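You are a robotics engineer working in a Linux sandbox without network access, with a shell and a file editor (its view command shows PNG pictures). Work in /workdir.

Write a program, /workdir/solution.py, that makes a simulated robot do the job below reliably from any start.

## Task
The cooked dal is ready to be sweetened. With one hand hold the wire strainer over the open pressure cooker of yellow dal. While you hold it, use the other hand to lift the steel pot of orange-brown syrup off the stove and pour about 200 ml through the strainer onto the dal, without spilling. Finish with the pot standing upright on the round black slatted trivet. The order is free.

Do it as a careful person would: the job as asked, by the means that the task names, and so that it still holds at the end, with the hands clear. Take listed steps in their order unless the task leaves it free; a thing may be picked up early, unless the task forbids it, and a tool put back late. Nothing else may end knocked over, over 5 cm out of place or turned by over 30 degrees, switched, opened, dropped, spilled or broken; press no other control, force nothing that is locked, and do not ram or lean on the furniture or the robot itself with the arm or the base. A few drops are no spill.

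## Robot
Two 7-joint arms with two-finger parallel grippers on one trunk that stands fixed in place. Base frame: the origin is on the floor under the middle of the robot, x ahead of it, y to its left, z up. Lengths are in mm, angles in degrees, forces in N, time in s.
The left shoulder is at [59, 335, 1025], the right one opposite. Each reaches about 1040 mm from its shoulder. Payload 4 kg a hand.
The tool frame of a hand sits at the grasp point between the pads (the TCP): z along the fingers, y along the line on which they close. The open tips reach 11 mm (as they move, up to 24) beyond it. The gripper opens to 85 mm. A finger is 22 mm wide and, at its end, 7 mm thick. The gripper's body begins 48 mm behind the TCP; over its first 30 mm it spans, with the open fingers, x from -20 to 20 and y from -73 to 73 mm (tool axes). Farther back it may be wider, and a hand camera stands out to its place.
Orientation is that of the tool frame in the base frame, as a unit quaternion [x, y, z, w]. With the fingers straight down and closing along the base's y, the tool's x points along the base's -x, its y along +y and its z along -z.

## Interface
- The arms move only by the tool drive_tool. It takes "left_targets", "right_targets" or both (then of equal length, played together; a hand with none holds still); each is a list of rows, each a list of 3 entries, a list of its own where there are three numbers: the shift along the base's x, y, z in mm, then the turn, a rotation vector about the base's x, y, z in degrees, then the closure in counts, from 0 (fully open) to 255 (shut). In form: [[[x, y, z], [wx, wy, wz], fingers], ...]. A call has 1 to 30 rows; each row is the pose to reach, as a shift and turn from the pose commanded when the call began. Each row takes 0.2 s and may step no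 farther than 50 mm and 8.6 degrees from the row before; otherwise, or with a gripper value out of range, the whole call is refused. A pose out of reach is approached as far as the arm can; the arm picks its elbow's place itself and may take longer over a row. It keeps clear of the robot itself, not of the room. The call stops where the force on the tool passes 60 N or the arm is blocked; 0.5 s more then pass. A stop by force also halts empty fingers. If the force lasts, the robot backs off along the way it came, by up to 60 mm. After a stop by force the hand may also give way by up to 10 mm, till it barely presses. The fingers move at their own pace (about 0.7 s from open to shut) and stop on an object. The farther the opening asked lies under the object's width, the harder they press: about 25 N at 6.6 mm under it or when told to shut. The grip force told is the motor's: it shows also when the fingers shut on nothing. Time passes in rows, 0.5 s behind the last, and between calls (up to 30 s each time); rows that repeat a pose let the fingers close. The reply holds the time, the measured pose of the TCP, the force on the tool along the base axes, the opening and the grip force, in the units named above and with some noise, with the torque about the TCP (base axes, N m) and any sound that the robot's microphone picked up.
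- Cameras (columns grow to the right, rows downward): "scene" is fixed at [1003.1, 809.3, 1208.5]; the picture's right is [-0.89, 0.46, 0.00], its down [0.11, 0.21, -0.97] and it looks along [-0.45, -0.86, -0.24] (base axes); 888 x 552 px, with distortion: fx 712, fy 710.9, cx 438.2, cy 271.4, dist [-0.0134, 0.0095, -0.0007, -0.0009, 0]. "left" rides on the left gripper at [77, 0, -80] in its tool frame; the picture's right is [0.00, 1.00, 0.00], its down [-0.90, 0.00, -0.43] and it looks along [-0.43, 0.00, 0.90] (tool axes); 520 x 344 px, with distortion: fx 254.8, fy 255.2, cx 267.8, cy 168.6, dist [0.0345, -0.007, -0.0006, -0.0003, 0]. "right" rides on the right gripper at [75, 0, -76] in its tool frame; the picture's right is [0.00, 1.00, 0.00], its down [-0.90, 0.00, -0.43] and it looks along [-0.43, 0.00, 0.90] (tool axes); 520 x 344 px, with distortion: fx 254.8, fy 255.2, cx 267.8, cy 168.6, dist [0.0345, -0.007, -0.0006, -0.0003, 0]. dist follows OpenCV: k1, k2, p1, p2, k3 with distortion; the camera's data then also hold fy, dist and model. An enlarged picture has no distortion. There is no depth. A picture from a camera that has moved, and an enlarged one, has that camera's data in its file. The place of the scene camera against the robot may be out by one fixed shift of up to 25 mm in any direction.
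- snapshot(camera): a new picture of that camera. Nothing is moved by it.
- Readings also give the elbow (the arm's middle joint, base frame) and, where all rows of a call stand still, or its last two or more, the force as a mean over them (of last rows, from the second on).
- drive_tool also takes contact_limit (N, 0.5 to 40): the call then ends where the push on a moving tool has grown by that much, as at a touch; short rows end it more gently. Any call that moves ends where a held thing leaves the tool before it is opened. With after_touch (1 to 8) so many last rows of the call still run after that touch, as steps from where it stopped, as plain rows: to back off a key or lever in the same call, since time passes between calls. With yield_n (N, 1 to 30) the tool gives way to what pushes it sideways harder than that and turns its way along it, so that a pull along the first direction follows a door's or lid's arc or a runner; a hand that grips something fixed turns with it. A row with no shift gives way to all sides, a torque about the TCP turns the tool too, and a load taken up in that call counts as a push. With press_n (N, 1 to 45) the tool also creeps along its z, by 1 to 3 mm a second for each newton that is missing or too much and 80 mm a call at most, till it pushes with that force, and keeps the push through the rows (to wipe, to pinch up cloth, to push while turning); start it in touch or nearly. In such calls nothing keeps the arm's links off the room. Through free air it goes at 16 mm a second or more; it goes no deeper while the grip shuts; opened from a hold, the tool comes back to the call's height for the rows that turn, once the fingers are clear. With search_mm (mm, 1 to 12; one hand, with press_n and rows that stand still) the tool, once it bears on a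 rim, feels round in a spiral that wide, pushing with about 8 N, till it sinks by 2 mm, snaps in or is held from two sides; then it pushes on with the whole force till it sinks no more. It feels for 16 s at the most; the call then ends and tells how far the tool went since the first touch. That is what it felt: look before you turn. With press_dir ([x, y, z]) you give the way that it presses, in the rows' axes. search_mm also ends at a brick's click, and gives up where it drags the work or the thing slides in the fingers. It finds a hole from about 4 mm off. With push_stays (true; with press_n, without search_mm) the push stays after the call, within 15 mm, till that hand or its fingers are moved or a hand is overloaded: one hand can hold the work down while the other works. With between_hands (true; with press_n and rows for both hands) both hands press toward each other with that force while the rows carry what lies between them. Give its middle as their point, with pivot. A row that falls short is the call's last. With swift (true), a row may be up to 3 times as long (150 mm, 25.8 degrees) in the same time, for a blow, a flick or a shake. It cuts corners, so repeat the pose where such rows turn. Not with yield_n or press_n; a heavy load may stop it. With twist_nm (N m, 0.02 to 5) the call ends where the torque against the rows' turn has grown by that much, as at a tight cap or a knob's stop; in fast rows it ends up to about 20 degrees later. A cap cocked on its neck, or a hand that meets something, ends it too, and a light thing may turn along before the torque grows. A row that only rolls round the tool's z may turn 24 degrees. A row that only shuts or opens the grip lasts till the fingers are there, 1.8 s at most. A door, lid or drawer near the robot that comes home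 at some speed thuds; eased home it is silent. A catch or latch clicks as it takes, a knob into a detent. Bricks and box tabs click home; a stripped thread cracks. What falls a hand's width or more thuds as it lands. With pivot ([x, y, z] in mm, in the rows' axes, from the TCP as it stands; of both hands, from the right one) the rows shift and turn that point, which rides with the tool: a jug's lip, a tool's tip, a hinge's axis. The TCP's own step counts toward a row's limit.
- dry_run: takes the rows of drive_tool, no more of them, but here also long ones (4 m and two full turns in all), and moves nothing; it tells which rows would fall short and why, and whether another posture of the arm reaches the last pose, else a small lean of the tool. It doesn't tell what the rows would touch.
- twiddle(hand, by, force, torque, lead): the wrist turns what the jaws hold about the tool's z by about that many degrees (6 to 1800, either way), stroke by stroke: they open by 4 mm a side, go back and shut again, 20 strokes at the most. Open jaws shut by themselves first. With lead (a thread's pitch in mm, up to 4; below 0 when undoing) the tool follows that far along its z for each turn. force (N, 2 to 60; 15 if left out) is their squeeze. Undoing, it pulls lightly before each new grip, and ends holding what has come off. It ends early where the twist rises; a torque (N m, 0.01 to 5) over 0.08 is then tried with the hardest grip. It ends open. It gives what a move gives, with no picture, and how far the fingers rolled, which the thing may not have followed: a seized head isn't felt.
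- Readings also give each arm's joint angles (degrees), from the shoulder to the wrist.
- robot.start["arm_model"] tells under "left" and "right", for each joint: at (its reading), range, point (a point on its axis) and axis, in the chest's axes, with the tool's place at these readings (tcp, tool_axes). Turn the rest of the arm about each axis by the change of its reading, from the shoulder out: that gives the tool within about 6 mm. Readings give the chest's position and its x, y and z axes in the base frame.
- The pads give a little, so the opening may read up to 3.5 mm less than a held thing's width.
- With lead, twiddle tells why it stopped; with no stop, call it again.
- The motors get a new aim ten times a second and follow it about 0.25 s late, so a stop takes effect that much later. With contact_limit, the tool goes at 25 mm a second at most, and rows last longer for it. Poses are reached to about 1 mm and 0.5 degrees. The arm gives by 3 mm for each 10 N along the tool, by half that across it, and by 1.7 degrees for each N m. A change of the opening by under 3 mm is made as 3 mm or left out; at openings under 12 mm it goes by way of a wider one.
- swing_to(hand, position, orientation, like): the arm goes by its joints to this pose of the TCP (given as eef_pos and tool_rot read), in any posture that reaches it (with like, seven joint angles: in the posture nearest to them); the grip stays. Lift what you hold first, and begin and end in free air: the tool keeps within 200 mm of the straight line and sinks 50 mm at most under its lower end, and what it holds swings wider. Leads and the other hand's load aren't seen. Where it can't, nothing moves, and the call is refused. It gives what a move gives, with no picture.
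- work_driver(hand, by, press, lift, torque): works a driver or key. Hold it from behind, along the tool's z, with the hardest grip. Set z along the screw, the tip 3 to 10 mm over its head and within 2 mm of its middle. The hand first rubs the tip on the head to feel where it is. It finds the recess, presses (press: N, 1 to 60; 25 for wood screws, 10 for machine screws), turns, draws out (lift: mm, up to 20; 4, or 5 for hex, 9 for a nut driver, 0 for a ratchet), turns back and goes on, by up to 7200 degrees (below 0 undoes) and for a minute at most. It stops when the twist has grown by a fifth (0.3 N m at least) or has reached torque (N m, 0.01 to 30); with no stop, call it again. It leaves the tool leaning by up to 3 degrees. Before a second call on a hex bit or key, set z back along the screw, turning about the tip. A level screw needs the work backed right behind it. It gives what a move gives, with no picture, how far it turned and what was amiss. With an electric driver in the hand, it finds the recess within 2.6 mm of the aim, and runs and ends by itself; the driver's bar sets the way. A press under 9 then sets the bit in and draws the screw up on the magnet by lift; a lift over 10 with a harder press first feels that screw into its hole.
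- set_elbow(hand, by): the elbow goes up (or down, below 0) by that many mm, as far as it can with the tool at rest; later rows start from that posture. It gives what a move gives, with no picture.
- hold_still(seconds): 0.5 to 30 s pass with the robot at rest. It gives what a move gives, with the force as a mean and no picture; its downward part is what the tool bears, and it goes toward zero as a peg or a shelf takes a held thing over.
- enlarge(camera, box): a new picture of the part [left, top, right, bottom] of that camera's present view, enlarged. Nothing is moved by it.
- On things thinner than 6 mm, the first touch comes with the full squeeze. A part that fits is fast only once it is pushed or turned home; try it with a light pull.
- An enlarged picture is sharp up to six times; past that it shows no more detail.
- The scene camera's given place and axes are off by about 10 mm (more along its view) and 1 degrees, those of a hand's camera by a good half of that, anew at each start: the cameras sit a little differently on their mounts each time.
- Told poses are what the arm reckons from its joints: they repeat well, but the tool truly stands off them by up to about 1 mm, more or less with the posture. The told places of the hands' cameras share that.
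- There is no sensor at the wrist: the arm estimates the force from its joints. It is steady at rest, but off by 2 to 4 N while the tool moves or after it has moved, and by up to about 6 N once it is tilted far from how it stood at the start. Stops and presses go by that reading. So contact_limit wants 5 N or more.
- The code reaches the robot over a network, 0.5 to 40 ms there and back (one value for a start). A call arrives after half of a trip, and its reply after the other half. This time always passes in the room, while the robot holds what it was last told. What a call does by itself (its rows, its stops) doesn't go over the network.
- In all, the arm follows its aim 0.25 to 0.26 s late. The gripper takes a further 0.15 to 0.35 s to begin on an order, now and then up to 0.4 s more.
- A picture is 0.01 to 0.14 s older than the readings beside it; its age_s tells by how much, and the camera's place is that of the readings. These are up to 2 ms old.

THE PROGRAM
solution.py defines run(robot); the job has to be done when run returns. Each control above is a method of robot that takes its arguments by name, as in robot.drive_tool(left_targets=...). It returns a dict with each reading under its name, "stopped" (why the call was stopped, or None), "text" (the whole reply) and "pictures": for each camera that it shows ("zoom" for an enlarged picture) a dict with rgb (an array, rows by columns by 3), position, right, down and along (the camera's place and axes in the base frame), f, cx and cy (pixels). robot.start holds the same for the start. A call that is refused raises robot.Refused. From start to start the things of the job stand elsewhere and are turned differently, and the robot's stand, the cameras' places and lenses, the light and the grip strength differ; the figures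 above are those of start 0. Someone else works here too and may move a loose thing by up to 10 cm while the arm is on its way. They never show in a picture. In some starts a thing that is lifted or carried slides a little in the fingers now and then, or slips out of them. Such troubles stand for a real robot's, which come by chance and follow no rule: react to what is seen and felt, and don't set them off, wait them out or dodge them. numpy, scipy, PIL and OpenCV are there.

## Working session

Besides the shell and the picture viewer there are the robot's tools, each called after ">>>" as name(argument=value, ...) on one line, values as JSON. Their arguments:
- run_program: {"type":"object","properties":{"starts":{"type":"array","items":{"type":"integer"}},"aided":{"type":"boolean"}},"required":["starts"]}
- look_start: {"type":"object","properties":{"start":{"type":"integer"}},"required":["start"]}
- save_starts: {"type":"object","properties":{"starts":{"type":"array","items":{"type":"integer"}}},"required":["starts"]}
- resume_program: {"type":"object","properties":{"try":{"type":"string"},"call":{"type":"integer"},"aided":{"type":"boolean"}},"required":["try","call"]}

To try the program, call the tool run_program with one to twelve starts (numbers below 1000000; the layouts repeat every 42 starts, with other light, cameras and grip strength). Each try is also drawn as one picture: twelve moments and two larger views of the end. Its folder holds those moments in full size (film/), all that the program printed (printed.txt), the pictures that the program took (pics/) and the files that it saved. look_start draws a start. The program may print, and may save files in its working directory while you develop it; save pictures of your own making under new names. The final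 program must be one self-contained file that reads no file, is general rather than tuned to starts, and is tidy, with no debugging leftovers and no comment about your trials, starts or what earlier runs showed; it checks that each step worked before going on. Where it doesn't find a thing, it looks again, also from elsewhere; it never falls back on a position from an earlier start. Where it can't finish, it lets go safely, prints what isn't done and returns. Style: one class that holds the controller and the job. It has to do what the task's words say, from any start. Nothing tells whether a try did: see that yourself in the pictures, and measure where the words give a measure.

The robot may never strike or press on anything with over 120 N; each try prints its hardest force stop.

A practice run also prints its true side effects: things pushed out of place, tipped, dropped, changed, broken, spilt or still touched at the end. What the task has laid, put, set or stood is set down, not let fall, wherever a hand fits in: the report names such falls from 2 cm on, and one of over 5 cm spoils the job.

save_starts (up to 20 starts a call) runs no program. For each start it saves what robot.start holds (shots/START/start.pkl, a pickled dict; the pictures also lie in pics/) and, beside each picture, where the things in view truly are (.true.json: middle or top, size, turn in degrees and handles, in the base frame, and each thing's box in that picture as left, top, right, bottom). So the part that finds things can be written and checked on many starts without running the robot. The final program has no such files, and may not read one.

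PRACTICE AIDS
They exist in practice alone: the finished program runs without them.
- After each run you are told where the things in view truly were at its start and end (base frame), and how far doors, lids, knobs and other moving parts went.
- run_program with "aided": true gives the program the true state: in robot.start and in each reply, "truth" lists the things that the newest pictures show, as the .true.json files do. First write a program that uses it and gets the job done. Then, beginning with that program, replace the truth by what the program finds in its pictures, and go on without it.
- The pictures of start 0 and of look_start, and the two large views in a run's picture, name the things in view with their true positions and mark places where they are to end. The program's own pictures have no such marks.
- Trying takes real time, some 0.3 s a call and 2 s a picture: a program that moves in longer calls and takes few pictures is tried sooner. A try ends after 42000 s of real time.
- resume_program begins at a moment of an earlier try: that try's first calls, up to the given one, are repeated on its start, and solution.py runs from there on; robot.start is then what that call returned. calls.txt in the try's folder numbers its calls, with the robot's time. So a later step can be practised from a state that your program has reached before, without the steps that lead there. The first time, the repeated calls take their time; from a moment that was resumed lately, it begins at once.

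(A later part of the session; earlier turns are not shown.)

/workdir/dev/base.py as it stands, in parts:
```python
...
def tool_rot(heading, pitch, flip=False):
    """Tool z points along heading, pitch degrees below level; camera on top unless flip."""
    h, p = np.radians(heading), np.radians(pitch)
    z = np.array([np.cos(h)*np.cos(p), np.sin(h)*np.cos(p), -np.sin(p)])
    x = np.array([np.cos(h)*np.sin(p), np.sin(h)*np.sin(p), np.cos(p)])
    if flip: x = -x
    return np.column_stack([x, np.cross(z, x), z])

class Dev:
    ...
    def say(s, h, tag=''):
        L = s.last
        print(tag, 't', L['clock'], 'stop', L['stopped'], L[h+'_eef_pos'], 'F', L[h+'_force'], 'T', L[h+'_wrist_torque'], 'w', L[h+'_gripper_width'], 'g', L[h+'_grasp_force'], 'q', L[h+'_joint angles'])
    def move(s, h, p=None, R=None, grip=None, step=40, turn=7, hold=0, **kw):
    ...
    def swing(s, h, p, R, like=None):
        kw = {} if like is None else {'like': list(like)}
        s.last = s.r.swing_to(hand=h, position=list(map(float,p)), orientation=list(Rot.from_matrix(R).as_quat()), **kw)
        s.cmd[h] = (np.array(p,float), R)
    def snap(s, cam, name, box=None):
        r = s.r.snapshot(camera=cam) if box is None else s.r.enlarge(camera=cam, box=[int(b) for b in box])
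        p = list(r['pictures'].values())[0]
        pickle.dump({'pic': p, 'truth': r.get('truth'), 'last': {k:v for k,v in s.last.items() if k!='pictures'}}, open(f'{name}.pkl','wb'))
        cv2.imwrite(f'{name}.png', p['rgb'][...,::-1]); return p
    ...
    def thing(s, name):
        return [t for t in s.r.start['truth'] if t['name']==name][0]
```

View /workdir/dev/o.png

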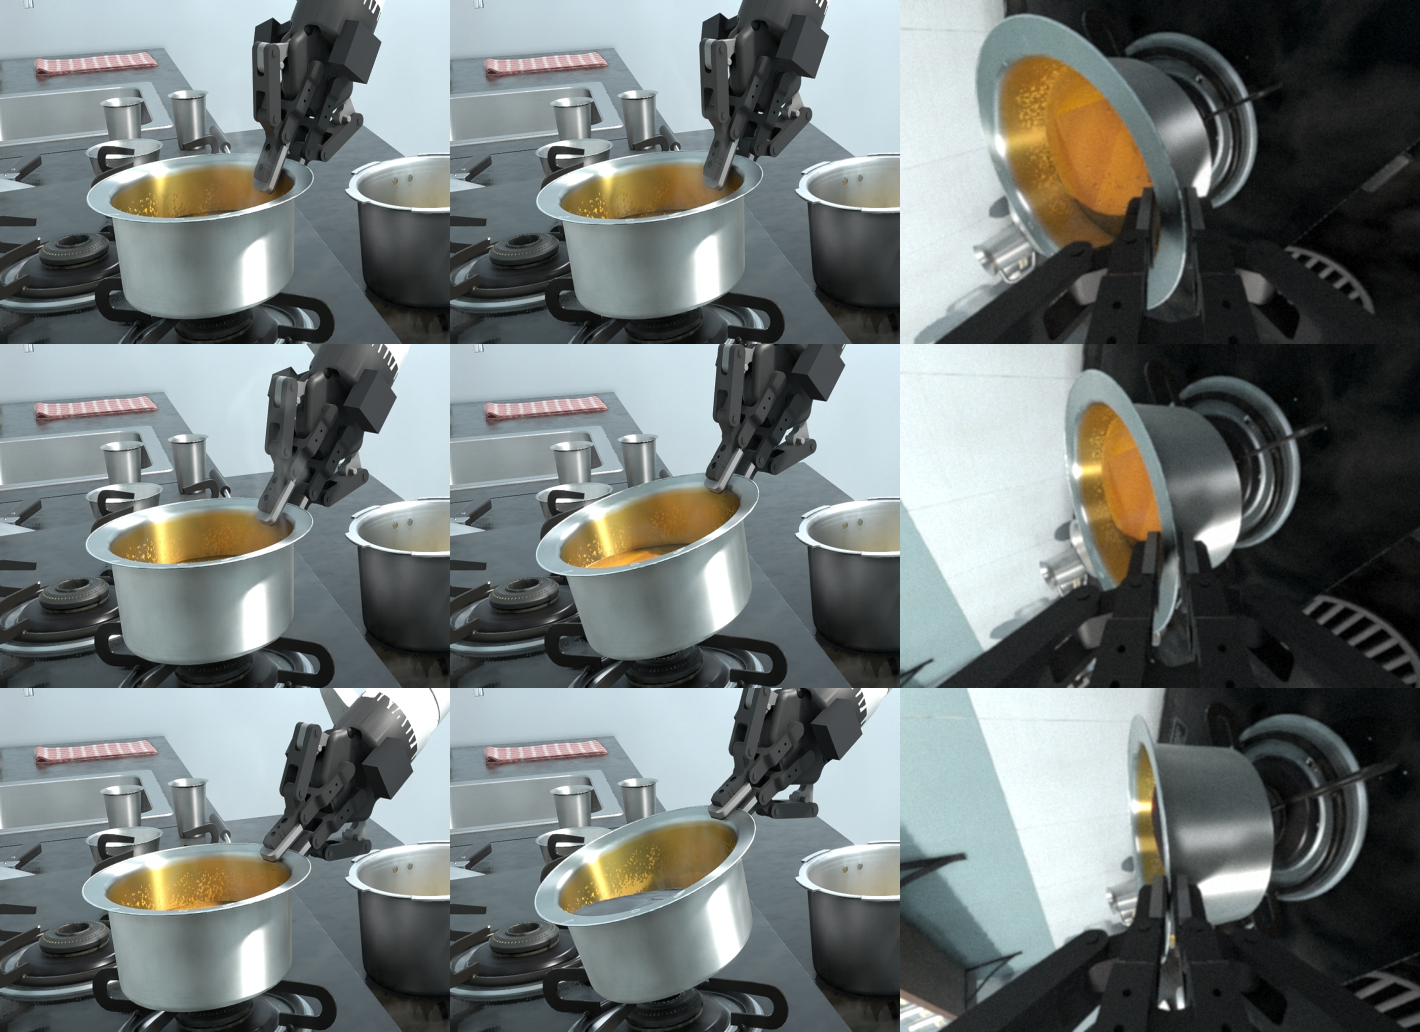

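```bash
cd /workdir; cat > dev/e3.py <<'E'
def grip_rot(heading, pitch, side):
    R = tool_rot(heading, pitch)
    return R @ Rot.from_euler('z', 90*side, degrees=True).as_matrix()
def grip_pose(c, top, heading, phi, side, dep):
    f=np.radians(phi); h=np.radians(heading); out=-np.array([np.cos(h),np.sin(h),0]); up=np.array([0,0,1.])
    u=-np.cos(f)*out-np.sin(f)*up; n=-np.sin(f)*out+np.cos(f)*up
    E=np.array([c[0],c[1],top-1])+90*out
    w=18.5*np.sin(f)-4*np.cos(f)+1.5
    return E+u*(dep-24)+n*w/2, grip_rot(heading,phi,side), u
def run(robot):
    d = Dev(robot)
    c=d.thing('steel pot')['centre']
    hd=np.degrees(np.arctan2(c[1]+335,c[0]-59))
    first=True
    def pot():
        r=robot.snapshot(camera='right'); t=[t for t in r['truth'] if t['name']=='steel pot'][0]; print('   ',t['centre'],t['tilt'],t['foot_top_z']); return t,r['pictures']['right']['rgb']
    ims=[]
    for phi,dep in ((55,33),(55,38),(60,38),(60,44),(65,45),(72,52)):
        print('---',phi,dep)
        p,R,u=grip_pose(c,1019,hd,phi,1,dep)
        if first: d.swing('right',p-70*u,R); first=False
        else: d.move('right',p-70*u,R)
        d.move('right',grip=90,hold=3)
        d.move('right',p,step=15,hold=3); d.say('right','at')
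        d.move('right',grip=255,hold=6); d.say('right','shut'); t,a=pot()
        d.move('right',p+[0,0,30],step=4,hold=6); d.say('right','lift'); t,b=pot()
        d.last=robot.hold_still(seconds=10); d.say('right','held'); t,b=pot()
        ims.append(np.hstack([a,b]))
        d.move('right',p,step=4,hold=3)
        d.move('right',grip=90,hold=6)
        d.move('right',p-70*u,step=15,hold=3)
        c=pot()[0]['centre']
    cv2.imwrite('all.png',np.vstack([np.hstack(ims[i:i+2]) for i in (0,2,4)])[...,::-1])
E
cat dev/base.py dev/e3.py > solution.py
```

```text
(no output)
```

>>> run_program(starts=[3,37], aided=true)

```text
start 3: the program ran to its end; ended at 194 s after 78 calls; force stops 0; side effects: none; picture: runs/005_start3/film.png
truly, at the start (base frame, mm): wire strainer middle [478.0, 280.0, 824.0], turned 4.0 degrees; steel pot middle [819.0, -50.0, 982.0], turned -90.0 degrees; pressure cooker middle [463.0, -452.0, 858.0], turned -92.0 degrees; trivet middle [588.0, 87.0, 808.0], turned -2.0 degrees; rear burner knob middle [670.0, -275.0, 855.0], turned to 0.0 degrees (shut 0.0, open 170.0); left burner knob middle [670.0, -110.0, 855.0], turned to 0.0 degrees (shut 0.0, open 170.0)
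truly, at the end (base frame, mm): wire strainer middle [478.0, 280.0, 824.0], turned 4.0 degrees; steel pot middle [825.0, -48.0, 982.0], turned -89.0 degrees; pressure cooker middle [463.0, -452.0, 858.0], turned -92.0 degrees; trivet middle [588.0, 87.0, 808.0], turned -2.0 degrees; burner head middle [819.0, -50.0, 918.0], turned -90.0 degrees; pan support middle [822.0, -52.0, 924.0], turned -90.0 degrees; left burner knob middle [670.0, -110.0, 855.0], turned to 0.0 degrees (shut 0.0, open 170.0); rear burner knob middle [670.0, -275.0, 855.0], turned to 0.0 degrees (shut 0.0, open 170.0); burner head middle [925.0, -275.0, 918.0], turned -90.0 degrees; pan support middle [925.0, -276.0, 924.0], turned -90.0 degrees; pot tongs middle [764.0, 217.0, 805.0], turned -82.0 degrees; tongs arm middle [783.0, 205.0, 807.0], turned to 9.0 degrees (shut 0.0, open 32.0); burner head middle [819.0, -500.0, 918.0], turned -90.0 degrees
truly, parts that move: rear burner knob turns from 0 (shut) to 170 (open) degrees: 0 at the start, 0 to 0 on the way, 0 at the end; left burner knob turns from 0 (shut) to 170 (open) degrees: 0 at the start, 0 to 0 on the way, 0 at the end; tongs arm turns from 0 (shut) to 32 (open) degrees: 9 at the start, 9 to 9 on the way, 9 at the end
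0.48] w 15.6 g 38.7 q [38.0, 43.1, 41.4, 58.6, -36.9, 58.6, -69.9]
    [821.0, -49.0, 1011.0] 1 [972.0, 1049.0]
    [821.0, -48.0, 982.0] 0 [945.0, 1019.0]
--- 60 44
at t 106.2 stop None [752.6, -73.8, 1004.9] F [0.9, 0.6, 0.6] T [-0.07, 0.0, -0.21] w 54.7 g 0.0 q [38.9, 44.8, 41.6, 62.7, -39.7, 53.7, -67.2]
shut t 108.9 stop None [752.1, -74.1, 1004.4] F [-1.9, 0.9, 1.0] T [-0.25, 0.2, -0.45] w 14.8 g 38.9 q [38.7, 45.2, 41.8, 61.6, -39.3, 55.1, -67.8]
    [823.0, -49.0, 985.0] 3 [942.0, 1028.0]
lift t 113.0 stop None [752.3, -73.6, 1034.9] F [-1.5, 0.7, -5.7] T [-0.35, 0.41, -0.27] w 15.2 g 38.6 q [38.5, 43.9, 42.5, 58.4, -38.1, 58.4, -69.6]
    [824.0, -47.0, 1011.0] 2 [970.0, 1051.0]
held t 123.6 stop None [752.2, -73.5, 1034.5] F [-0.5, 1.1, -6.5] T [-0.33, 0.49, -0.22] w 15.2 g 39.1 q [38.5, 43.9, 42.5, 58.4, -38.1, 58.4, -69.6]
    [824.0, -47.0, 1010.0] 2 [970.0, 1051.0]
    [823.0, -49.0, 982.0] 0 [945.0, 1019.0]
--- 65 45
at t 136.7 stop None [754.2, -74.5, 1002.1] F [-0.8, 1.5, 1.4] T [-0.28, -0.19, -0.26] w 54.3 g 0.0 q [36.1, 47.9, 40.6, 53.7, -36.5, 62.6, -71.6]
shut t 140.2 stop None [753.9, -74.6, 1002.1] F [-2.0, 1.5, 0.3] T [-0.37, 0.23, -0.31] w 15.2 g 37.8 q [35.6, 48.5, 40.6, 52.2, -36.4, 64.3, -72.1]
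    [823.0, -49.0, 982.0] 0 [945.0, 1020.0]
lift t 144.3 stop None [753.8, -74.7, 1032.7] F [-0.5, 0.6, -6.5] T [-0.35, 0.55, -0.17] w 15.6 g 38.1 q [35.2, 47.1, 40.9, 49.2, -35.6, 67.3, -73.5]
    [823.0, -49.0, 1014.0] 1 [975.0, 1053.0]
held t 154.8 stop None [754.2, -74.6, 1032.5] F [-2.2, 0.5, -9.9] T [-0.26, -0.02, -0.1] w 15.6 g 37.9 q [35.1, 47.2, 40.9, 49.0, -35.6, 67.4, -73.5]
    [824.0, -49.0, 1014.0] 1 [974.0, 1053.0]
    [824.0, -48.0, 982.0] 0 [945.0, 1019.0]
--- 72 52
at t 167.5 stop None [755.8, -73.9, 994.6] F [-0.2, 1.7, 0.1] T [-0.26, -0.11, -0.28] w 55.1 g 0.0 q [31.8, 54.2, 41.1, 38.5, -36.4, 76.8, -76.7]
shut t 170.4 stop None [755.0, -73.9, 993.4] F [-1.9, -0.1, 2.1] T [-0.47, 0.2, -0.14] w 14.1 g 34.5 q [31.5, 54.7, 41.1, 37.4, -36.4, 77.9, -77.1]
    [824.0, -49.0, 982.0] 0 [945.0, 1019.0]
lift t 174.5 stop None [756.0, -74.1, 1024.3] F [-0.7, 0.9, -8.6] T [-0.31, 0.4, -0.07] w 14.1 g 35.8 q [29.8, 54.3, 40.8, 31.5, -36.1, 82.7, -79.1]
    [824.0, -49.0, 1011.0] 2 [971.0, 1051.0]
held t 185.0 stop None [755.6, -73.5, 1024.2] F [-0.6, -0.2, -8.6] T [-0.13, 0.4, 0.03] w 14.1 g 35.8 q [29.9, 54.3, 40.8, 31.5, -36.1, 82.6, -79.1]
    [824.0, -49.0, 1011.0] 2 [971.0, 1051.0]
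    [825.0, -48.0, 982.0] 0 [945.0, 1019.0]

start 37: the program ran to its end; ended at 191 s after 78 calls; force stops 0; side effects: none; picture: runs/005_start37/film.png
truly, at the start (base frame, mm): wire strainer middle [403.0, 118.0, 824.0], turned 88.0 degrees; steel pot middle [819.0, -50.0, 982.0], turned -90.0 degrees; pressure cooker middle [500.0, -264.0, 858.0], turned -90.0 degrees; trivet middle [580.0, 261.0, 808.0], turned 178.0 degrees; left burner knob middle [670.0, -110.0, 855.0], turned to 0.0 degrees (shut 0.0, open 170.0)
truly, at the end (base frame, mm): wire strainer middle [403.0, 118.0, 824.0], turned 88.0 degrees; steel pot middle [831.0, -45.0, 982.0], turned -89.0 degrees; pressure cooker middle [500.0, -264.0, 858.0], turned -90.0 degrees; trivet middle [580.0, 261.0, 808.0], turned 178.0 degrees; burner head middle [819.0, -50.0, 918.0], turned -90.0 degrees; pan support middle [821.0, -52.0, 924.0], turned -90.0 degrees; left burner knob middle [670.0, -110.0, 855.0], turned to 0.0 degrees (shut 0.0, open 170.0); rear burner knob middle [670.0, -275.0, 855.0], turned to 0.0 degrees (shut 0.0, open 170.0); burner head middle [925.0, -275.0, 918.0], turned -90.0 degrees; pan support middle [925.0, -276.0, 924.0], turned -90.0 degrees; pot tongs middle [764.0, 217.0, 805.0], turned -82.0 degrees; tongs arm middle [783.0, 205.0, 807.0], turned to 9.0 degrees (shut 0.0, open 32.0); right burner knob middle [670.0, -440.0, 855.0], turned to 0.0 degrees (shut 0.0, open 170.0)
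truly, parts that move: left burner knob turns from 0 (shut) to 170 (open) degrees: 0 at the start, 0 to 0 on the way, 0 at the end; rear burner knob turns from 0 (shut) to 170 (open) degrees: 0 at the start, 0 to 0 on the way, 0 at the end; tongs arm turns from 0 (shut) to 32 (open) degrees: 9 at the start, 9 to 9 on the way, 9 at the end; right burner knob turns from 0 (shut) to 170 (open) degrees: 0 at the start, 0 to 0 on the way, 0 at the end
9, -0.2] w 15.2 g 41.9 q [38.4, 43.6, 42.0, 57.8, -36.9, 58.8, -70.6]
    [824.0, -48.0, 1012.0] 0 [974.0, 1050.0]
    [824.0, -47.0, 982.0] 0 [945.0, 1019.0]
--- 60 44
at t 104.5 stop None [754.8, -73.0, 1004.8] F [0.9, 1.7, -1.4] T [-0.06, 0.11, -0.04] w 54.7 g 0.0 q [38.7, 45.1, 41.2, 62.0, -38.9, 53.6, -68.0]
shut t 107.6 stop None [754.7, -72.5, 1004.3] F [-1.6, 1.0, -0.9] T [-0.51, 0.32, -0.25] w 14.7 g 41.9 q [38.4, 45.6, 41.4, 60.6, -38.6, 55.2, -68.7]
    [826.0, -46.0, 985.0] 3 [942.0, 1028.0]
lift t 111.7 stop None [755.9, -73.1, 1034.5] F [0.5, 0.5, -10.0] T [-0.47, 0.6, -0.25] w 14.7 g 41.4 q [38.2, 44.3, 42.0, 57.6, -37.4, 58.3, -70.3]
    [828.0, -47.0, 1016.0] 4 [972.0, 1061.0]
held t 122.2 stop None [755.8, -72.7, 1034.4] F [0.4, 0.7, -9.9] T [-0.47, 0.58, -0.25] w 14.7 g 41.1 q [38.2, 44.3, 42.0, 57.6, -37.5, 58.3, -70.3]
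    [828.0, -46.0, 1016.0] 4 [972.0, 1060.0]
    [828.0, -45.0, 982.0] 0 [945.0, 1019.0]
--- 65 45
at t 134.6 stop None [759.0, -70.5, 1001.8] F [0.3, -0.2, 0.6] T [-0.06, -0.12, 0.0] w 54.5 g 0.0 q [35.4, 48.8, 40.0, 51.5, -36.2, 63.6, -73.0]
shut t 138.1 stop None [758.9, -70.8, 1001.5] F [-1.0, 1.2, -1.4] T [-0.47, 0.31, -0.04] w 15.6 g 40.8 q [34.8, 49.5, 40.0, 49.6, -36.0, 65.6, -73.7]
    [829.0, -46.0, 983.0] 1 [944.0, 1021.0]
lift t 141.4 stop None [759.0, -70.9, 1032.2] F [1.9, 1.9, -8.9] T [-0.51, 0.71, -0.17] w 15.2 g 40.6 q [34.8, 48.4, 41.6, 46.7, -36.3, 68.6, -74.5]
    [829.0, -46.0, 1014.0] 1 [974.0, 1053.0]
held t 152.0 stop None [759.0, -70.9, 1032.2] F [1.9, 1.9, -8.8] T [-0.49, 0.7, -0.17] w 15.2 g 41.1 q [34.8, 48.4, 41.6, 46.8, -36.3, 68.6, -74.5]
    [829.0, -46.0, 1014.0] 1 [974.0, 1053.0]
    [829.0, -45.0, 982.0] 0 [945.0, 1019.0]
--- 72 52
at t 164.5 stop None [760.3, -70.6, 994.1] F [1.3, 0.5, -0.8] T [-0.16, 0.15, -0.13] w 55.2 g 0.1 q [31.3, 55.3, 41.3, 36.0, -36.8, 77.9, -77.7]
shut t 167.8 stop None [760.6, -71.1, 993.6] F [-3.7, 0.9, 0.5] T [-0.34, 0.17, -0.09] w 13.6 g 39.0 q [30.6, 56.1, 41.2, 33.9, -36.8, 79.6, -78.4]
    [830.0, -46.0, 982.0] 0 [945.0, 1019.0]
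lift t 171.9 stop None [760.8, -70.3, 1024.6] F [0.9, 1.2, -8.3] T [-0.32, 0.76, -0.15] w 13.1 g 39.7 q [28.7, 56.1, 40.9, 26.8, -36.6, 85.0, -80.9]
    [829.0, -46.0, 1011.0] 2 [970.0, 1051.0]
held t 182.5 stop None [760.8, -70.2, 1024.2] F [0.4, 0.9, -8.8] T [-0.27, 0.68, -0.16] w 13.1 g 39.6 q [28.7, 56.2, 40.9, 26.8, -36.6, 85.0, -80.9]
    [829.0, -46.0, 1010.0] 2 [970.0, 1051.0]
    [831.0, -45.0, 982.0] 0 [945.0, 1019.0]
```

```bash
cd /workdir; for d in $(ls -d runs/* | tail -2); do echo $d; sed 's/ q \[.*//; s/stop None//' $d/printed.txt; done
```

```text
runs/005_start3
--- 55 33
at t 15.7  [744.7, -78.0, 1015.1] F [-1.8, 1.1, 0.2] T [-0.14, -0.37, -0.48] w 55.1 g 0.1
shut t 18.4  [744.7, -78.1, 1015.0] F [-1.9, 0.2, 1.6] T [-0.15, -0.19, -0.41] w 14.8 g 39.2
    [819.0, -50.0, 982.0] 0 [945.0, 1019.0]
lift t 22.4  [744.9, -77.9, 1044.9] F [-0.8, 0.9, -6.8] T [-0.38, 0.34, -0.37] w 14.8 g 39.3
    [819.0, -50.0, 1011.0] 1 [973.0, 1050.0]
held t 33.0  [744.9, -77.8, 1044.9] F [-0.8, 0.9, -6.9] T [-0.4, 0.35, -0.36] w 14.8 g 38.9
    [819.0, -50.0, 1011.0] 1 [973.0, 1050.0]
    [820.0, -49.0, 982.0] 0 [945.0, 1019.0]
--- 55 38
at t 45.3  [748.7, -75.6, 1010.9] F [-0.8, 1.9, -1.2] T [-0.23, -0.53, -0.39] w 55.1 g 0.0
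shut t 47.8  [748.3, -76.0, 1010.4] F [-2.2, 1.5, 1.0] T [-0.16, 0.16, -0.36] w 15.2 g 39.2
    [822.0, -49.0, 984.0] 3 [943.0, 1026.0]
lift t 51.9  [749.4, -75.6, 1041.6] F [-0.4, 0.7, -7.3] T [-0.37, 0.36, -0.35] w 14.8 g 38.5
    [824.0, -49.0, 1007.0] 1 [967.0, 1047.0]
held t 62.4  [749.2, -75.5, 1040.9] F [-0.5, 1.8, -6.9] T [-0.53, 0.4, -0.4] w 14.8 g 39.0
    [823.0, -49.0, 1006.0] 2 [966.0, 1046.0]
    [821.0, -50.0, 982.0] 0 [945.0, 1019.0]
--- 60 38
at t 75.8  [750.0, -76.8, 1010.0] F [-2.4, 1.2, -0.4] T [-0.19, -0.55, -0.45] w 54.7 g 0.1
shut t 78.5  [749.9, -77.0, 1010.2] F [-2.0, 0.4, 0.3] T [-0.24, -0.42, -0.51] w 15.6 g 38.8
    [821.0, -49.0, 982.0] 0 [945.0, 1019.0]
lift t 82.6  [749.6, -76.5, 1039.7] F [-0.4, 2.6, -8.2] T [-0.6, 0.33, -0.48] w 15.6 g 38.7
    [821.0, -49.0, 1011.0] 1 [972.0, 1049.0]
held t 93.2  [749.5, -76.6, 1039.7] F [0.1, 2.8, -7.4] T [-0.61, 0.46, -0.48] w 15.6 g 38.7
    [821.0, -49.0, 1011.0] 1 [972.0, 1049.0]
    [821.0, -48.0, 982.0] 0 [945.0, 1019.0]
--- 60 44
at t 106.2  [752.6, -73.8, 1004.9] F [0.9, 0.6, 0.6] T [-0.07, 0.0, -0.21] w 54.7 g 0.0
shut t 108.9  [752.1, -74.1, 1004.4] F [-1.9, 0.9, 1.0] T [-0.25, 0.2, -0.45] w 14.8 g 38.9
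    [823.0, -49.0, 985.0] 3 [942.0, 1028.0]
lift t 113.0  [752.3, -73.6, 1034.9] F [-1.5, 0.7, -5.7] T [-0.35, 0.41, -0.27] w 15.2 g 38.6
    [824.0, -47.0, 1011.0] 2 [970.0, 1051.0]
held t 123.6  [752.2, -73.5, 1034.5] F [-0.5, 1.1, -6.5] T [-0.33, 0.49, -0.22] w 15.2 g 39.1
    [824.0, -47.0, 1010.0] 2 [970.0, 1051.0]
    [823.0, -49.0, 982.0] 0 [945.0, 1019.0]
--- 65 45
at t 136.7  [754.2, -74.5, 1002.1] F [-0.8, 1.5, 1.4] T [-0.28, -0.19, -0.26] w 54.3 g 0.0
shut t 140.2  [753.9, -74.6, 1002.1] F [-2.0, 1.5, 0.3] T [-0.37, 0.23, -0.31] w 15.2 g 37.8
    [823.0, -49.0, 982.0] 0 [945.0, 1020.0]
lift t 144.3  [753.8, -74.7, 1032.7] F [-0.5, 0.6, -6.5] T [-0.35, 0.55, -0.17] w 15.6 g 38.1
    [823.0, -49.0, 1014.0] 1 [975.0, 1053.0]
held t 154.8  [754.2, -74.6, 1032.5] F [-2.2, 0.5, -9.9] T [-0.26, -0.02, -0.1] w 15.6 g 37.9
    [824.0, -49.0, 1014.0] 1 [974.0, 1053.0]
    [824.0, -48.0, 982.0] 0 [945.0, 1019.0]
--- 72 52
at t 167.5  [755.8, -73.9, 994.6] F [-0.2, 1.7, 0.1] T [-0.26, -0.11, -0.28] w 55.1 g 0.0
shut t 170.4  [755.0, -73.9, 993.4] F [-1.9, -0.1, 2.1] T [-0.47, 0.2, -0.14] w 14.1 g 34.5
    [824.0, -49.0, 982.0] 0 [945.0, 1019.0]
lift t 174.5  [756.0, -74.1, 1024.3] F [-0.7, 0.9, -8.6] T [-0.31, 0.4, -0.07] w 14.1 g 35.8
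    [824.0, -49.0, 1011.0] 2 [971.0, 1051.0]
held t 185.0  [755.6, -73.5, 1024.2] F [-0.6, -0.2, -8.6] T [-0.13, 0.4, 0.03] w 14.1 g 35.8
    [824.0, -49.0, 1011.0] 2 [971.0, 1051.0]
    [825.0, -48.0, 982.0] 0 [945.0, 1019.0]
runs/005_start37
--- 55 33
at t 15.2  [745.0, -77.7, 1014.5] F [0.5, 1.4, 0.4] T [-0.33, 0.05, -0.07] w 55.2 g 0.1
shut t 17.9  [744.9, -77.8, 1014.6] F [1.1, 2.5, -2.0] T [-0.41, -0.05, -0.16] w 14.7 g 42.4
    [819.0, -49.0, 982.0] 0 [945.0, 1019.0]
lift t 22.1  [744.7, -77.7, 1044.2] F [-1.4, 1.5, -7.6] T [-0.51, 0.55, -0.32] w 14.7 g 41.9
    [819.0, -49.0, 1011.0] 0 [973.0, 1049.0]
held t 32.6  [744.6, -77.9, 1044.5] F [1.1, 1.0, -9.8] T [-0.24, 0.72, -0.17] w 14.7 g 41.7
    [819.0, -49.0, 1011.0] 0 [973.0, 1049.0]
    [820.0, -49.0, 982.0] 0 [945.0, 1019.0]
--- 55 38
at t 45.0  [748.9, -76.1, 1010.9] F [-0.5, 0.6, -1.0] T [-0.26, -0.17, -0.02] w 55.7 g 0.0
shut t 48.5  [748.8, -76.0, 1010.1] F [-2.3, 1.3, -1.8] T [-0.5, 0.56, -0.12] w 15.2 g 42.2
    [823.0, -48.0, 984.0] 2 [943.0, 1025.0]
lift t 51.8  [748.9, -76.4, 1040.3] F [-1.8, 2.0, -8.9] T [-0.46, 0.46, -0.36] w 15.2 g 41.9
    [823.0, -48.0, 1015.0] 3 [972.0, 1059.0]
held t 62.4  [748.9, -76.4, 1040.3] F [-1.8, 1.9, -9.0] T [-0.45, 0.45, -0.37] w 15.2 g 41.8
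    [823.0, -48.0, 1015.0] 3 [972.0, 1059.0]
    [823.0, -47.0, 982.0] 0 [945.0, 1019.0]
--- 60 38
at t 74.7  [751.8, -74.0, 1010.3] F [-0.4, 0.6, -0.9] T [-0.04, -0.11, -0.22] w 54.7 g 0.2
shut t 77.5  [751.2, -73.4, 1009.8] F [-1.2, 1.1, -0.5] T [-0.01, -0.27, -0.1] w 15.2 g 42.1
    [823.0, -47.0, 982.0] 0 [945.0, 1019.0]
lift t 81.6  [751.5, -74.2, 1039.7] F [0.0, 1.0, -9.4] T [-0.37, 0.61, -0.29] w 15.2 g 41.5
    [824.0, -48.0, 1012.0] 0 [974.0, 1049.0]
held t 92.1  [751.7, -73.7, 1040.1] F [0.6, 1.4, -9.5] T [-0.48, 0.59, -0.2] w 15.2 g 41.9
    [824.0, -48.0, 1012.0] 0 [974.0, 1050.0]
    [824.0, -47.0, 982.0] 0 [945.0, 1019.0]
--- 60 44
at t 104.5  [754.8, -73.0, 1004.8] F [0.9, 1.7, -1.4] T [-0.06, 0.11, -0.04] w 54.7 g 0.0
shut t 107.6  [754.7, -72.5, 1004.3] F [-1.6, 1.0, -0.9] T [-0.51, 0.32, -0.25] w 14.7 g 41.9
    [826.0, -46.0, 985.0] 3 [942.0, 1028.0]
lift t 111.7  [755.9, -73.1, 1034.5] F [0.5, 0.5, -10.0] T [-0.47, 0.6, -0.25] w 14.7 g 41.4
    [828.0, -47.0, 1016.0] 4 [972.0, 1061.0]
held t 122.2  [755.8, -72.7, 1034.4] F [0.4, 0.7, -9.9] T [-0.47, 0.58, -0.25] w 14.7 g 41.1
    [828.0, -46.0, 1016.0] 4 [972.0, 1060.0]
    [828.0, -45.0, 982.0] 0 [945.0, 1019.0]
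--- 65 45
at t 134.6  [759.0, -70.5, 1001.8] F [0.3, -0.2, 0.6] T [-0.06, -0.12, 0.0] w 54.5 g 0.0
shut t 138.1  [758.9, -70.8, 1001.5] F [-1.0, 1.2, -1.4] T [-0.47, 0.31, -0.04] w 15.6 g 40.8
    [829.0, -46.0, 983.0] 1 [944.0, 1021.0]
lift t 141.4  [759.0, -70.9, 1032.2] F [1.9, 1.9, -8.9] T [-0.51, 0.71, -0.17] w 15.2 g 40.6
    [829.0, -46.0, 1014.0] 1 [974.0, 1053.0]
held t 152.0  [759.0, -70.9, 1032.2] F [1.9, 1.9, -8.8] T [-0.49, 0.7, -0.17] w 15.2 g 41.1
    [829.0, -46.0, 1014.0] 1 [974.0, 1053.0]
    [829.0, -45.0, 982.0] 0 [945.0, 1019.0]
--- 72 52
at t 164.5  [760.3, -70.6, 994.1] F [1.3, 0.5, -0.8] T [-0.16, 0.15, -0.13] w 55.2 g 0.1
shut t 167.8  [760.6, -71.1, 993.6] F [-3.7, 0.9, 0.5] T [-0.34, 0.17, -0.09] w 13.6 g 39.0
    [830.0, -46.0, 982.0] 0 [945.0, 1019.0]
lift t 171.9  [760.8, -70.3, 1024.6] F [0.9, 1.2, -8.3] T [-0.32, 0.76, -0.15] w 13.1 g 39.7
    [829.0, -46.0, 1011.0] 2 [970.0, 1051.0]
held t 182.5  [760.8, -70.2, 1024.2] F [0.4, 0.9, -8.8] T [-0.27, 0.68, -0.16] w 13.1 g 39.6
    [829.0, -46.0, 1010.0] 2 [970.0, 1051.0]
    [831.0, -45.0, 982.0] 0 [945.0, 1019.0]
```

```bash
cd /workdir; cat > dev/e4.py <<'E'
def run(robot):
    d = Dev(robot)
    d.move('left',[400,230,1150],tool_rot(0,90,True),grip=255,hold=3); print('left grip',d.last['left_grasp_force'],d.last['left_gripper_width'])
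    d.move('right',[420,-200,1200],grip=255,hold=3); print('right grip',d.last['right_grasp_force'])
    d.move('left',grip=0,hold=3); d.move('right',grip=0,hold=3)
    r=robot.snapshot(camera='left'); T={t['name']:t for t in r['truth']}
    s=T['wire strainer']['centre']; t=T['trivet']['centre']
    d.move('left',[s[0]+10,s[1],1000]); d.say('left'); d.snap('left','str')
    d.snap('left','strz',[110,20,420,225])
    d.move('left',[t[0],t[1],980]); d.say('left'); d.snap('left','tri'); d.snap('left','triz',[150,40,390,200])
E
cat dev/base.py dev/e4.py > solution.py
```

```text
(no output)
```

>>> run_program(starts=[1,2,4,5,6,7,8,9], aided=true)

```text
start 1: the program ran to its end; ended at 11 s after 11 calls; force stops 0; side effects: none; picture: runs/006_start1/film.png
truly, at the start (base frame, mm): wire strainer middle [510.0, 317.0, 824.0], turned 96.0 degrees; steel pot middle [919.0, 0.0, 982.0], turned -90.0 degrees; pressure cooker middle [600.0, -214.0, 858.0], turned -90.0 degrees; trivet middle [671.0, 285.0, 808.0], turned 179.0 degrees; left burner knob middle [770.0, -60.0, 855.0], turned to 0.0 degrees (shut 0.0, open 170.0); rear burner knob middle [770.0, -225.0, 855.0], turned to 0.0 degrees (shut 0.0, open 170.0)
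truly, at the end (base frame, mm): wire strainer middle [510.0, 317.0, 824.0], turned 96.0 degrees; steel pot middle [919.0, 0.0, 982.0], turned -90.0 degrees; pressure cooker middle [600.0, -214.0, 858.0], turned -90.0 degrees; trivet middle [671.0, 285.0, 808.0], turned 179.0 degrees; pot tongs middle [864.0, 267.0, 805.0], turned -82.0 degrees; tongs arm middle [883.0, 255.0, 807.0], turned to 9.0 degrees (shut 0.0, open 32.0); small steel bowl middle [965.0, 385.0, 819.0], turned -90.0 degrees; small steel bowl middle [910.0, 505.0, 819.0], turned -90.0 degrees; left burner knob middle [770.0, -60.0, 855.0], turned to 0.0 degrees (shut 0.0, open 170.0); burner head middle [919.0, 0.0, 918.0], turned -90.0 degrees; pan support middle [921.0, -3.0, 924.0], turned -90.0 degrees; serving spoon middle [601.0, 647.0, 810.0], turned -91.0 degrees
truly, parts that move: left burner knob turns from 0 (shut) to 170 (open) degrees: 0 at the start, 0 to 0 on the way, 0 at the end; rear burner knob turns from 0 (shut) to 170 (open) degrees: 0 at the start, 0 to 0 on the way, 0 at the end; tongs arm turns from 0 (shut) to 32 (open) degrees: 9 at the start, 9 to 9 on the way, 9 at the end
left grip 22.4 0.0
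right grip 22.2
 t 9.8 stop None [519.8, 316.8, 999.4] F [-1.8, 0.4, 1.4] T [-0.13, -0.24, -0.07] w 85.2 g 0.0 q [-4.5, 23.3, -8.6, 86.1, 3.3, 70.9, 175.3]
 t 11.2 stop None [671.0, 284.3, 980.1] F [-2.6, 0.5, 1.4] T [-0.21, -0.39, 0.02] w 85.2 g 0.1 q [-0.3, 46.4, -11.6, 49.1, 8.3, 85.4, 171.8]

start 2: the program ran to its end; ended at 12 s after 11 calls; force stops 0; side effects: none; picture: runs/006_start2/film.png
truly, at the start (base frame, mm): wire strainer middle [460.0, 82.0, 824.0], turned -90.0 degrees; steel pot middle [869.0, 0.0, 982.0], turned -90.0 degrees; pressure cooker middle [550.0, -214.0, 858.0], turned -90.0 degrees; trivet middle [636.0, 253.0, 808.0], turned -14.0 degrees
truly, at the end (base frame, mm): wire strainer middle [460.0, 82.0, 824.0], turned -90.0 degrees; steel pot middle [869.0, 0.0, 982.0], turned -90.0 degrees; pressure cooker middle [550.0, -214.0, 858.0], turned -90.0 degrees; trivet middle [636.0, 253.0, 808.0], turned -14.0 degrees; pot tongs middle [814.0, 267.0, 805.0], turned -82.0 degrees; tongs arm middle [833.0, 255.0, 807.0], turned to 9.0 degrees (shut 0.0, open 32.0); left burner knob middle [720.0, -60.0, 855.0], turned to 0.0 degrees (shut 0.0, open 170.0); burner head middle [869.0, 0.0, 918.0], turned -90.0 degrees; pan support middle [871.0, -3.0, 924.0], turned -90.0 degrees; small steel bowl middle [915.0, 385.0, 819.0], turned -90.0 degrees; small steel bowl middle [860.0, 505.0, 819.0], turned -90.0 degrees
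truly, parts that move: left burner knob turns from 0 (shut) to 170 (open) degrees: 0 at the start, 0 to 0 on the way, 0 at the end; rear burner knob turns from 0 (shut) to 170 (open) degrees: 0 at the start, 0 to 0 on the way, 0 at the end; tongs arm turns from 0 (shut) to 32 (open) degrees: 9 at the start, 9 to 9 on the way, 9 at the end
left grip 26.3 0.0
right grip 23.8
 t 9.6 stop None [470.0, 81.7, 999.7] F [-0.3, -1.8, 0.5] T [0.65, 0.03, 0.11] w 85.2 g 0.0 q [1.9, 33.6, -49.8, 81.3, 25.7, 76.8, 127.3]
 t 12.1 stop None [635.6, 251.8, 980.1] F [-1.0, -0.6, 0.6] T [0.35, -0.1, 0.05] w 85.2 g 0.0 q [-11.5, 47.1, -45.6, 59.2, 31.6, 84.7, 153.5]

start 4: the program ran to its end; ended at 12 s after 11 calls; force stops 0; side effects: none; picture: runs/006_start4/film.png
truly, at the start (base frame, mm): wire strainer middle [557.0, 297.0, 824.0], turned 3.0 degrees; steel pot middle [869.0, -50.0, 982.0], turned -90.0 degrees; pressure cooker middle [550.0, -264.0, 858.0], turned -90.0 degrees; trivet middle [633.0, 64.0, 808.0], turned -85.0 degrees; rear burner knob middle [720.0, -275.0, 855.0], turned to 0.0 degrees (shut 0.0, open 170.0); left burner knob middle [720.0, -110.0, 855.0], turned to 0.0 degrees (shut 0.0, open 170.0)
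truly, at the end (base frame, mm): wire strainer middle [557.0, 297.0, 824.0], turned 3.0 degrees; steel pot middle [869.0, -50.0, 982.0], turned -90.0 degrees; pressure cooker middle [550.0, -264.0, 858.0], turned -90.0 degrees; trivet middle [633.0, 64.0, 808.0], turned -85.0 degrees; left burner knob middle [720.0, -110.0, 855.0], turned to 0.0 degrees (shut 0.0, open 170.0); burner head middle [869.0, -50.0, 918.0], turned -90.0 degrees; pan support middle [871.0, -53.0, 924.0], turned -90.0 degrees; pot tongs middle [814.0, 217.0, 805.0], turned -82.0 degrees; tongs arm middle [833.0, 205.0, 807.0], turned to 9.0 degrees (shut 0.0, open 32.0); rear burner knob middle [720.0, -275.0, 855.0], turned to 0.0 degrees (shut 0.0, open 170.0); small steel bowl middle [915.0, 335.0, 819.0], turned -90.0 degrees
truly, parts that move: rear burner knob turns from 0 (shut) to 170 (open) degrees: 0 at the start, 0 to 0 on the way, 0 at the end; left burner knob turns from 0 (shut) to 170 (open) degrees: 0 at the start, 0 to 0 on the way, 0 at the end; tongs arm turns from 0 (shut) to 32 (open) degrees: 9 at the start, 9 to 9 on the way, 9 at the end
left grip 13.5 0.0
right grip 20.9
 t 9.6 stop None [567.3, 297.2, 999.8] F [-0.6, -1.3, -1.1] T [0.2, 0.01, -0.07] w 85.1 g 0.1 q [1.8, 29.4, -2.7, 75.8, 1.2, 75.0, 175.6]
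 t 11.6 stop None [632.9, 64.4, 979.4] F [-0.7, -0.6, 0.1] T [0.21, -0.27, -0.01] w 85.1 g 0.1 q [23.9, 49.2, -2.7, 43.0, 2.1, 88.0, 154.3]

start 5: the program ran to its end; ended at 13 s after 11 calls; force stops 0; side effects: none; picture: runs/006_start5/film.png
truly, at the start (base frame, mm): wire strainer middle [460.0, 32.0, 824.0], turned -90.0 degrees; steel pot middle [869.0, -50.0, 982.0], turned -90.0 degrees; pressure cooker middle [550.0, -264.0, 858.0], turned -90.0 degrees; trivet middle [642.0, 251.0, 808.0], turned 77.0 degrees; left burner knob middle [720.0, -110.0, 855.0], turned to 0.0 degrees (shut 0.0, open 170.0); rear burner knob middle [720.0, -275.0, 855.0], turned to 0.0 degrees (shut 0.0, open 170.0)
truly, at the end (base frame, mm): wire strainer middle [460.0, 32.0, 824.0], turned -90.0 degrees; steel pot middle [869.0, -50.0, 982.0], turned -90.0 degrees; pressure cooker middle [550.0, -264.0, 858.0], turned -90.0 degrees; trivet middle [642.0, 251.0, 808.0], turned 77.0 degrees; pot tongs middle [814.0, 217.0, 805.0], turned -82.0 degrees; tongs arm middle [833.0, 205.0, 807.0], turned to 9.0 degrees (shut 0.0, open 32.0); small steel bowl middle [915.0, 335.0, 819.0], turned -90.0 degrees; small steel bowl middle [860.0, 455.0, 819.0], turned -90.0 degrees; burner head middle [869.0, -50.0, 918.0], turned -90.0 degrees; pan support middle [871.0, -53.0, 924.0], turned -90.0 degrees; left burner knob middle [720.0, -110.0, 855.0], turned to 0.0 degrees (shut 0.0, open 170.0); serving spoon middle [551.0, 597.0, 810.0], turned -91.0 degrees
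truly, parts that move: left burner knob turns from 0 (shut) to 170 (open) degrees: 0 at the start, 0 to 0 on the way, 0 at the end; rear burner knob turns from 0 (shut) to 170 (open) degrees: 0 at the start, 0 to 0 on the way, 0 at the end; tongs arm turns from 0 (shut) to 32 (open) degrees: 9 at the start, 9 to 9 on the way, 9 at the end
left grip 17.5 0.0
right grip 17.4
 t 10.4 stop None [469.8, 32.8, 1000.6] F [-0.5, 0.8, -0.7] T [-0.3, 0.05, 0.0] w 85.3 g 0.0 q [13.4, 34.3, -39.9, 75.5, 21.6, 77.7, 127.2]
 t 13.1 stop None [642.3, 250.8, 980.5] F [-0.8, 0.8, 0.3] T [-0.18, 0.04, 0.25] w 85.3 g 0.0 q [-7.9, 46.0, -37.1, 57.1, 25.8, 84.0, 157.4]

start 6: the program ran to its end; ended at 11 s after 11 calls; force stops 0; side effects: none; picture: runs/006_start6/film.png
truly, at the start (base frame, mm): wire strainer middle [568.0, 183.0, 824.0], turned 13.0 degrees; steel pot middle [869.0, 50.0, 982.0], turned -90.0 degrees; pressure cooker middle [550.0, -164.0, 858.0], turned -90.0 degrees; trivet middle [503.0, 364.0, 808.0], turned -89.0 degrees; left burner knob middle [720.0, -10.0, 855.0], turned to 0.0 degrees (shut 0.0, open 170.0); rear burner knob middle [720.0, -175.0, 855.0], turned to 0.0 degrees (shut 0.0, open 170.0)
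truly, at the end (base frame, mm): wire strainer middle [568.0, 183.0, 824.0], turned 13.0 degrees; steel pot middle [869.0, 50.0, 982.0], turned -90.0 degrees; pressure cooker middle [550.0, -164.0, 858.0], turned -90.0 degrees; trivet middle [503.0, 364.0, 808.0], turned -89.0 degrees; pot tongs middle [814.0, 317.0, 805.0], turned -82.0 degrees; tongs arm middle [833.0, 305.0, 807.0], turned to 9.0 degrees (shut 0.0, open 32.0); serving spoon middle [551.0, 697.0, 810.0], turned -91.0 degrees; small steel bowl middle [860.0, 555.0, 819.0], turned -90.0 degrees; small steel bowl middle [915.0, 435.0, 819.0], turned -90.0 degrees
truly, parts that move: left burner knob turns from 0 (shut) to 170 (open) degrees: 0 at the start, 0 to 0 on the way, 0 at the end; rear burner knob turns from 0 (shut) to 170 (open) degrees: 0 at the start, 0 to 0 on the way, 0 at the end; tongs arm turns from 0 (shut) to 32 (open) degrees: 9 at the start, 9 to 9 on the way, 9 at the end
left grip 22.3 0.0
right grip 22.6
 t 9.8 stop None [578.1, 183.2, 1000.3] F [-1.2, 0.5, -0.6] T [-0.08, -0.07, 0.12] w 85.1 g 0.0 q [15.3, 33.6, -0.9, 68.4, 0.7, 78.3, 163.6]
 t 11.3 stop None [502.5, 364.2, 980.0] F [-0.5, -0.7, 0.0] T [0.1, -0.03, 0.07] w 85.1 g 0.1 q [-20.7, 23.6, -23.1, 91.4, 9.8, 66.8, 175.4]

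start 7: the program ran to its end; ended at 11 s after 11 calls; force stops 0; side effects: none; picture: runs/006_start7/film.png
truly, at the start (base frame, mm): wire strainer middle [460.0, 132.0, 824.0], turned -90.0 degrees; steel pot middle [869.0, 50.0, 982.0], turned -90.0 degrees; pressure cooker middle [571.0, -248.0, 858.0], turned -82.0 degrees; trivet middle [635.0, 145.0, 808.0], turned -164.0 degrees
truly, at the end (base frame, mm): wire strainer middle [460.0, 132.0, 824.0], turned -90.0 degrees; steel pot middle [869.0, 50.0, 982.0], turned -90.0 degrees; pressure cooker middle [571.0, -248.0, 858.0], turned -82.0 degrees; trivet middle [635.0, 145.0, 808.0], turned -164.0 degrees; left burner knob middle [720.0, -10.0, 855.0], turned to 0.0 degrees (shut 0.0, open 170.0); burner head middle [869.0, 50.0, 918.0], turned -90.0 degrees; pan support middle [871.0, 47.0, 924.0], turned -90.0 degrees; pot tongs middle [814.0, 317.0, 805.0], turned -82.0 degrees; tongs arm middle [833.0, 305.0, 807.0], turned to 9.0 degrees (shut 0.0, open 32.0); rear burner knob middle [720.0, -175.0, 855.0], turned to 0.0 degrees (shut 0.0, open 170.0); small steel bowl middle [915.0, 435.0, 819.0], turned -90.0 degrees
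truly, parts that move: left burner knob turns from 0 (shut) to 170 (open) degrees: 0 at the start, 0 to 0 on the way, 0 at the end; rear burner knob turns from 0 (shut) to 170 (open) degrees: 0 at the start, 0 to 0 on the way, 0 at the end; tongs arm turns from 0 (shut) to 32 (open) degrees: 9 at the start, 9 to 9 on the way, 9 at the end
left grip 23.8 0.0
right grip 25.6
 t 9.5 stop None [469.6, 131.7, 999.7] F [-0.8, 0.4, -0.8] T [-0.2, -0.09, 0.04] w 85.2 g 0.0 q [9.3, 24.4, -24.3, 86.6, 10.3, 71.3, 145.2]
 t 11.1 stop None [635.3, 145.0, 979.8] F [-0.8, -0.4, -0.4] T [-0.15, 0.09, -0.05] w 85.2 g 0.1 q [9.1, 45.9, -21.5, 52.1, 15.1, 84.3, 154.2]

start 8: the program ran to its end; ended at 11 s after 11 calls; force stops 0; side effects: none; picture: runs/006_start8/film.png
truly, at the start (base frame, mm): wire strainer middle [483.0, 244.0, 824.0], turned 86.0 degrees; steel pot middle [919.0, -50.0, 982.0], turned -90.0 degrees; pressure cooker middle [596.0, -371.0, 858.0], turned -122.0 degrees; trivet middle [674.0, 290.0, 808.0], turned -89.0 degrees
truly, at the end (base frame, mm): wire strainer middle [483.0, 244.0, 824.0], turned 86.0 degrees; steel pot middle [919.0, -50.0, 982.0], turned -90.0 degrees; pressure cooker middle [596.0, -371.0, 858.0], turned -122.0 degrees; trivet middle [674.0, 290.0, 808.0], turned -89.0 degrees; pot tongs middle [864.0, 217.0, 805.0], turned -82.0 degrees; tongs arm middle [883.0, 205.0, 807.0], turned to 9.0 degrees (shut 0.0, open 32.0); small steel bowl middle [910.0, 455.0, 819.0], turned -90.0 degrees; small steel bowl middle [965.0, 335.0, 819.0], turned -90.0 degrees; serving spoon middle [601.0, 597.0, 810.0], turned -91.0 degrees; burner head middle [919.0, -50.0, 918.0], turned -90.0 degrees; pan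 support middle [921.0, -53.0, 924.0], turned -90.0 degrees; left burner knob middle [770.0, -110.0, 855.0], turned to 0.0 degrees (shut 0.0, open 170.0)
truly, parts that move: tongs arm turns from 0 (shut) to 32 (open) degrees: 9 at the start, 9 to 9 on the way, 9 at the end; left burner knob turns from 0 (shut) to 170 (open) degrees: 0 at the start, 0 to 0 on the way, 0 at the end
left grip 23.0 0.0
right grip 23.8
 t 9.4 stop None [493.4, 244.8, 999.3] F [-1.6, 0.4, -0.1] T [-0.11, -0.35, 0.22] w 85.2 g 0.2 q [14.7, 20.6, 5.4, 89.9, -2.1, 70.0, 170.8]
 t 11.0 stop None [674.0, 290.8, 979.5] F [-1.6, -0.6, 0.6] T [0.0, -0.4, 0.07] w 85.2 g 0.0 q [1.9, 46.4, -4.2, 48.5, 3.0, 85.5, 174.7]

start 9: the program ran to its end; ended at 13 s after 11 calls; force stops 0; side effects: none; picture: runs/006_start9/film.png
truly, at the start (base frame, mm): wire strainer middle [460.0, 82.0, 824.0], turned -90.0 degrees; steel pot middle [869.0, 0.0, 982.0], turned -90.0 degrees; pressure cooker middle [550.0, -214.0, 858.0], turned -90.0 degrees; trivet middle [511.0, 342.0, 808.0], turned -50.0 degrees
truly, at the end (base frame, mm): wire strainer middle [460.0, 82.0, 824.0], turned -90.0 degrees; steel pot middle [869.0, 0.0, 982.0], turned -90.0 degrees; pressure cooker middle [550.0, -214.0, 858.0], turned -90.0 degrees; trivet middle [511.0, 342.0, 808.0], turned -50.0 degrees; pot tongs middle [814.0, 267.0, 805.0], turned -82.0 degrees; tongs arm middle [833.0, 255.0, 807.0], turned to 9.0 degrees (shut 0.0, open 32.0); serving spoon middle [551.0, 647.0, 810.0], turned -91.0 degrees; small steel bowl middle [860.0, 505.0, 819.0], turned -90.0 degrees; small steel bowl middle [915.0, 385.0, 819.0], turned -90.0 degrees
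truly, parts that move: left burner knob turns from 0 (shut) to 170 (open) degrees: 0 at the start, 0 to 0 on the way, 0 at the end; rear burner knob turns from 0 (shut) to 170 (open) degrees: 0 at the start, 0 to 0 on the way, 0 at the end; tongs arm turns from 0 (shut) to 32 (open) degrees: 9 at the start, 9 to 9 on the way, 9 at the end
left grip 29.9 0.0
right grip 29.0
 t 10.3 stop None [469.5, 81.9, 999.3] F [-0.5, 0.6, -1.2] T [-0.11, -0.12, 0.04] w 85.1 g 0.1 q [21.9, 26.2, -14.1, 82.1, 6.3, 72.5, 143.7]
 t 13.0 stop None [510.7, 340.6, 979.9] F [0.7, -0.2, -0.8] T [0.14, 0.13, -0.09] w 85.1 g 0.0 q [-12.6, 23.7, -15.9, 90.1, 6.7, 67.2, 175.5]
```

```bash
cd /workdir; python3 -c "
import cv2,numpy as np
r=[]
for s in (1,2,4,7):
    D=f'runs/006_start{s}/'
    r.append(np.hstack([cv2.resize(cv2.imread(D+n+'.png'),(520,344)) for n in ('strz','tri','triz')]))
cv2.imwrite('dev/o.png',np.vstack(r))"
```

```text
(no output)
```

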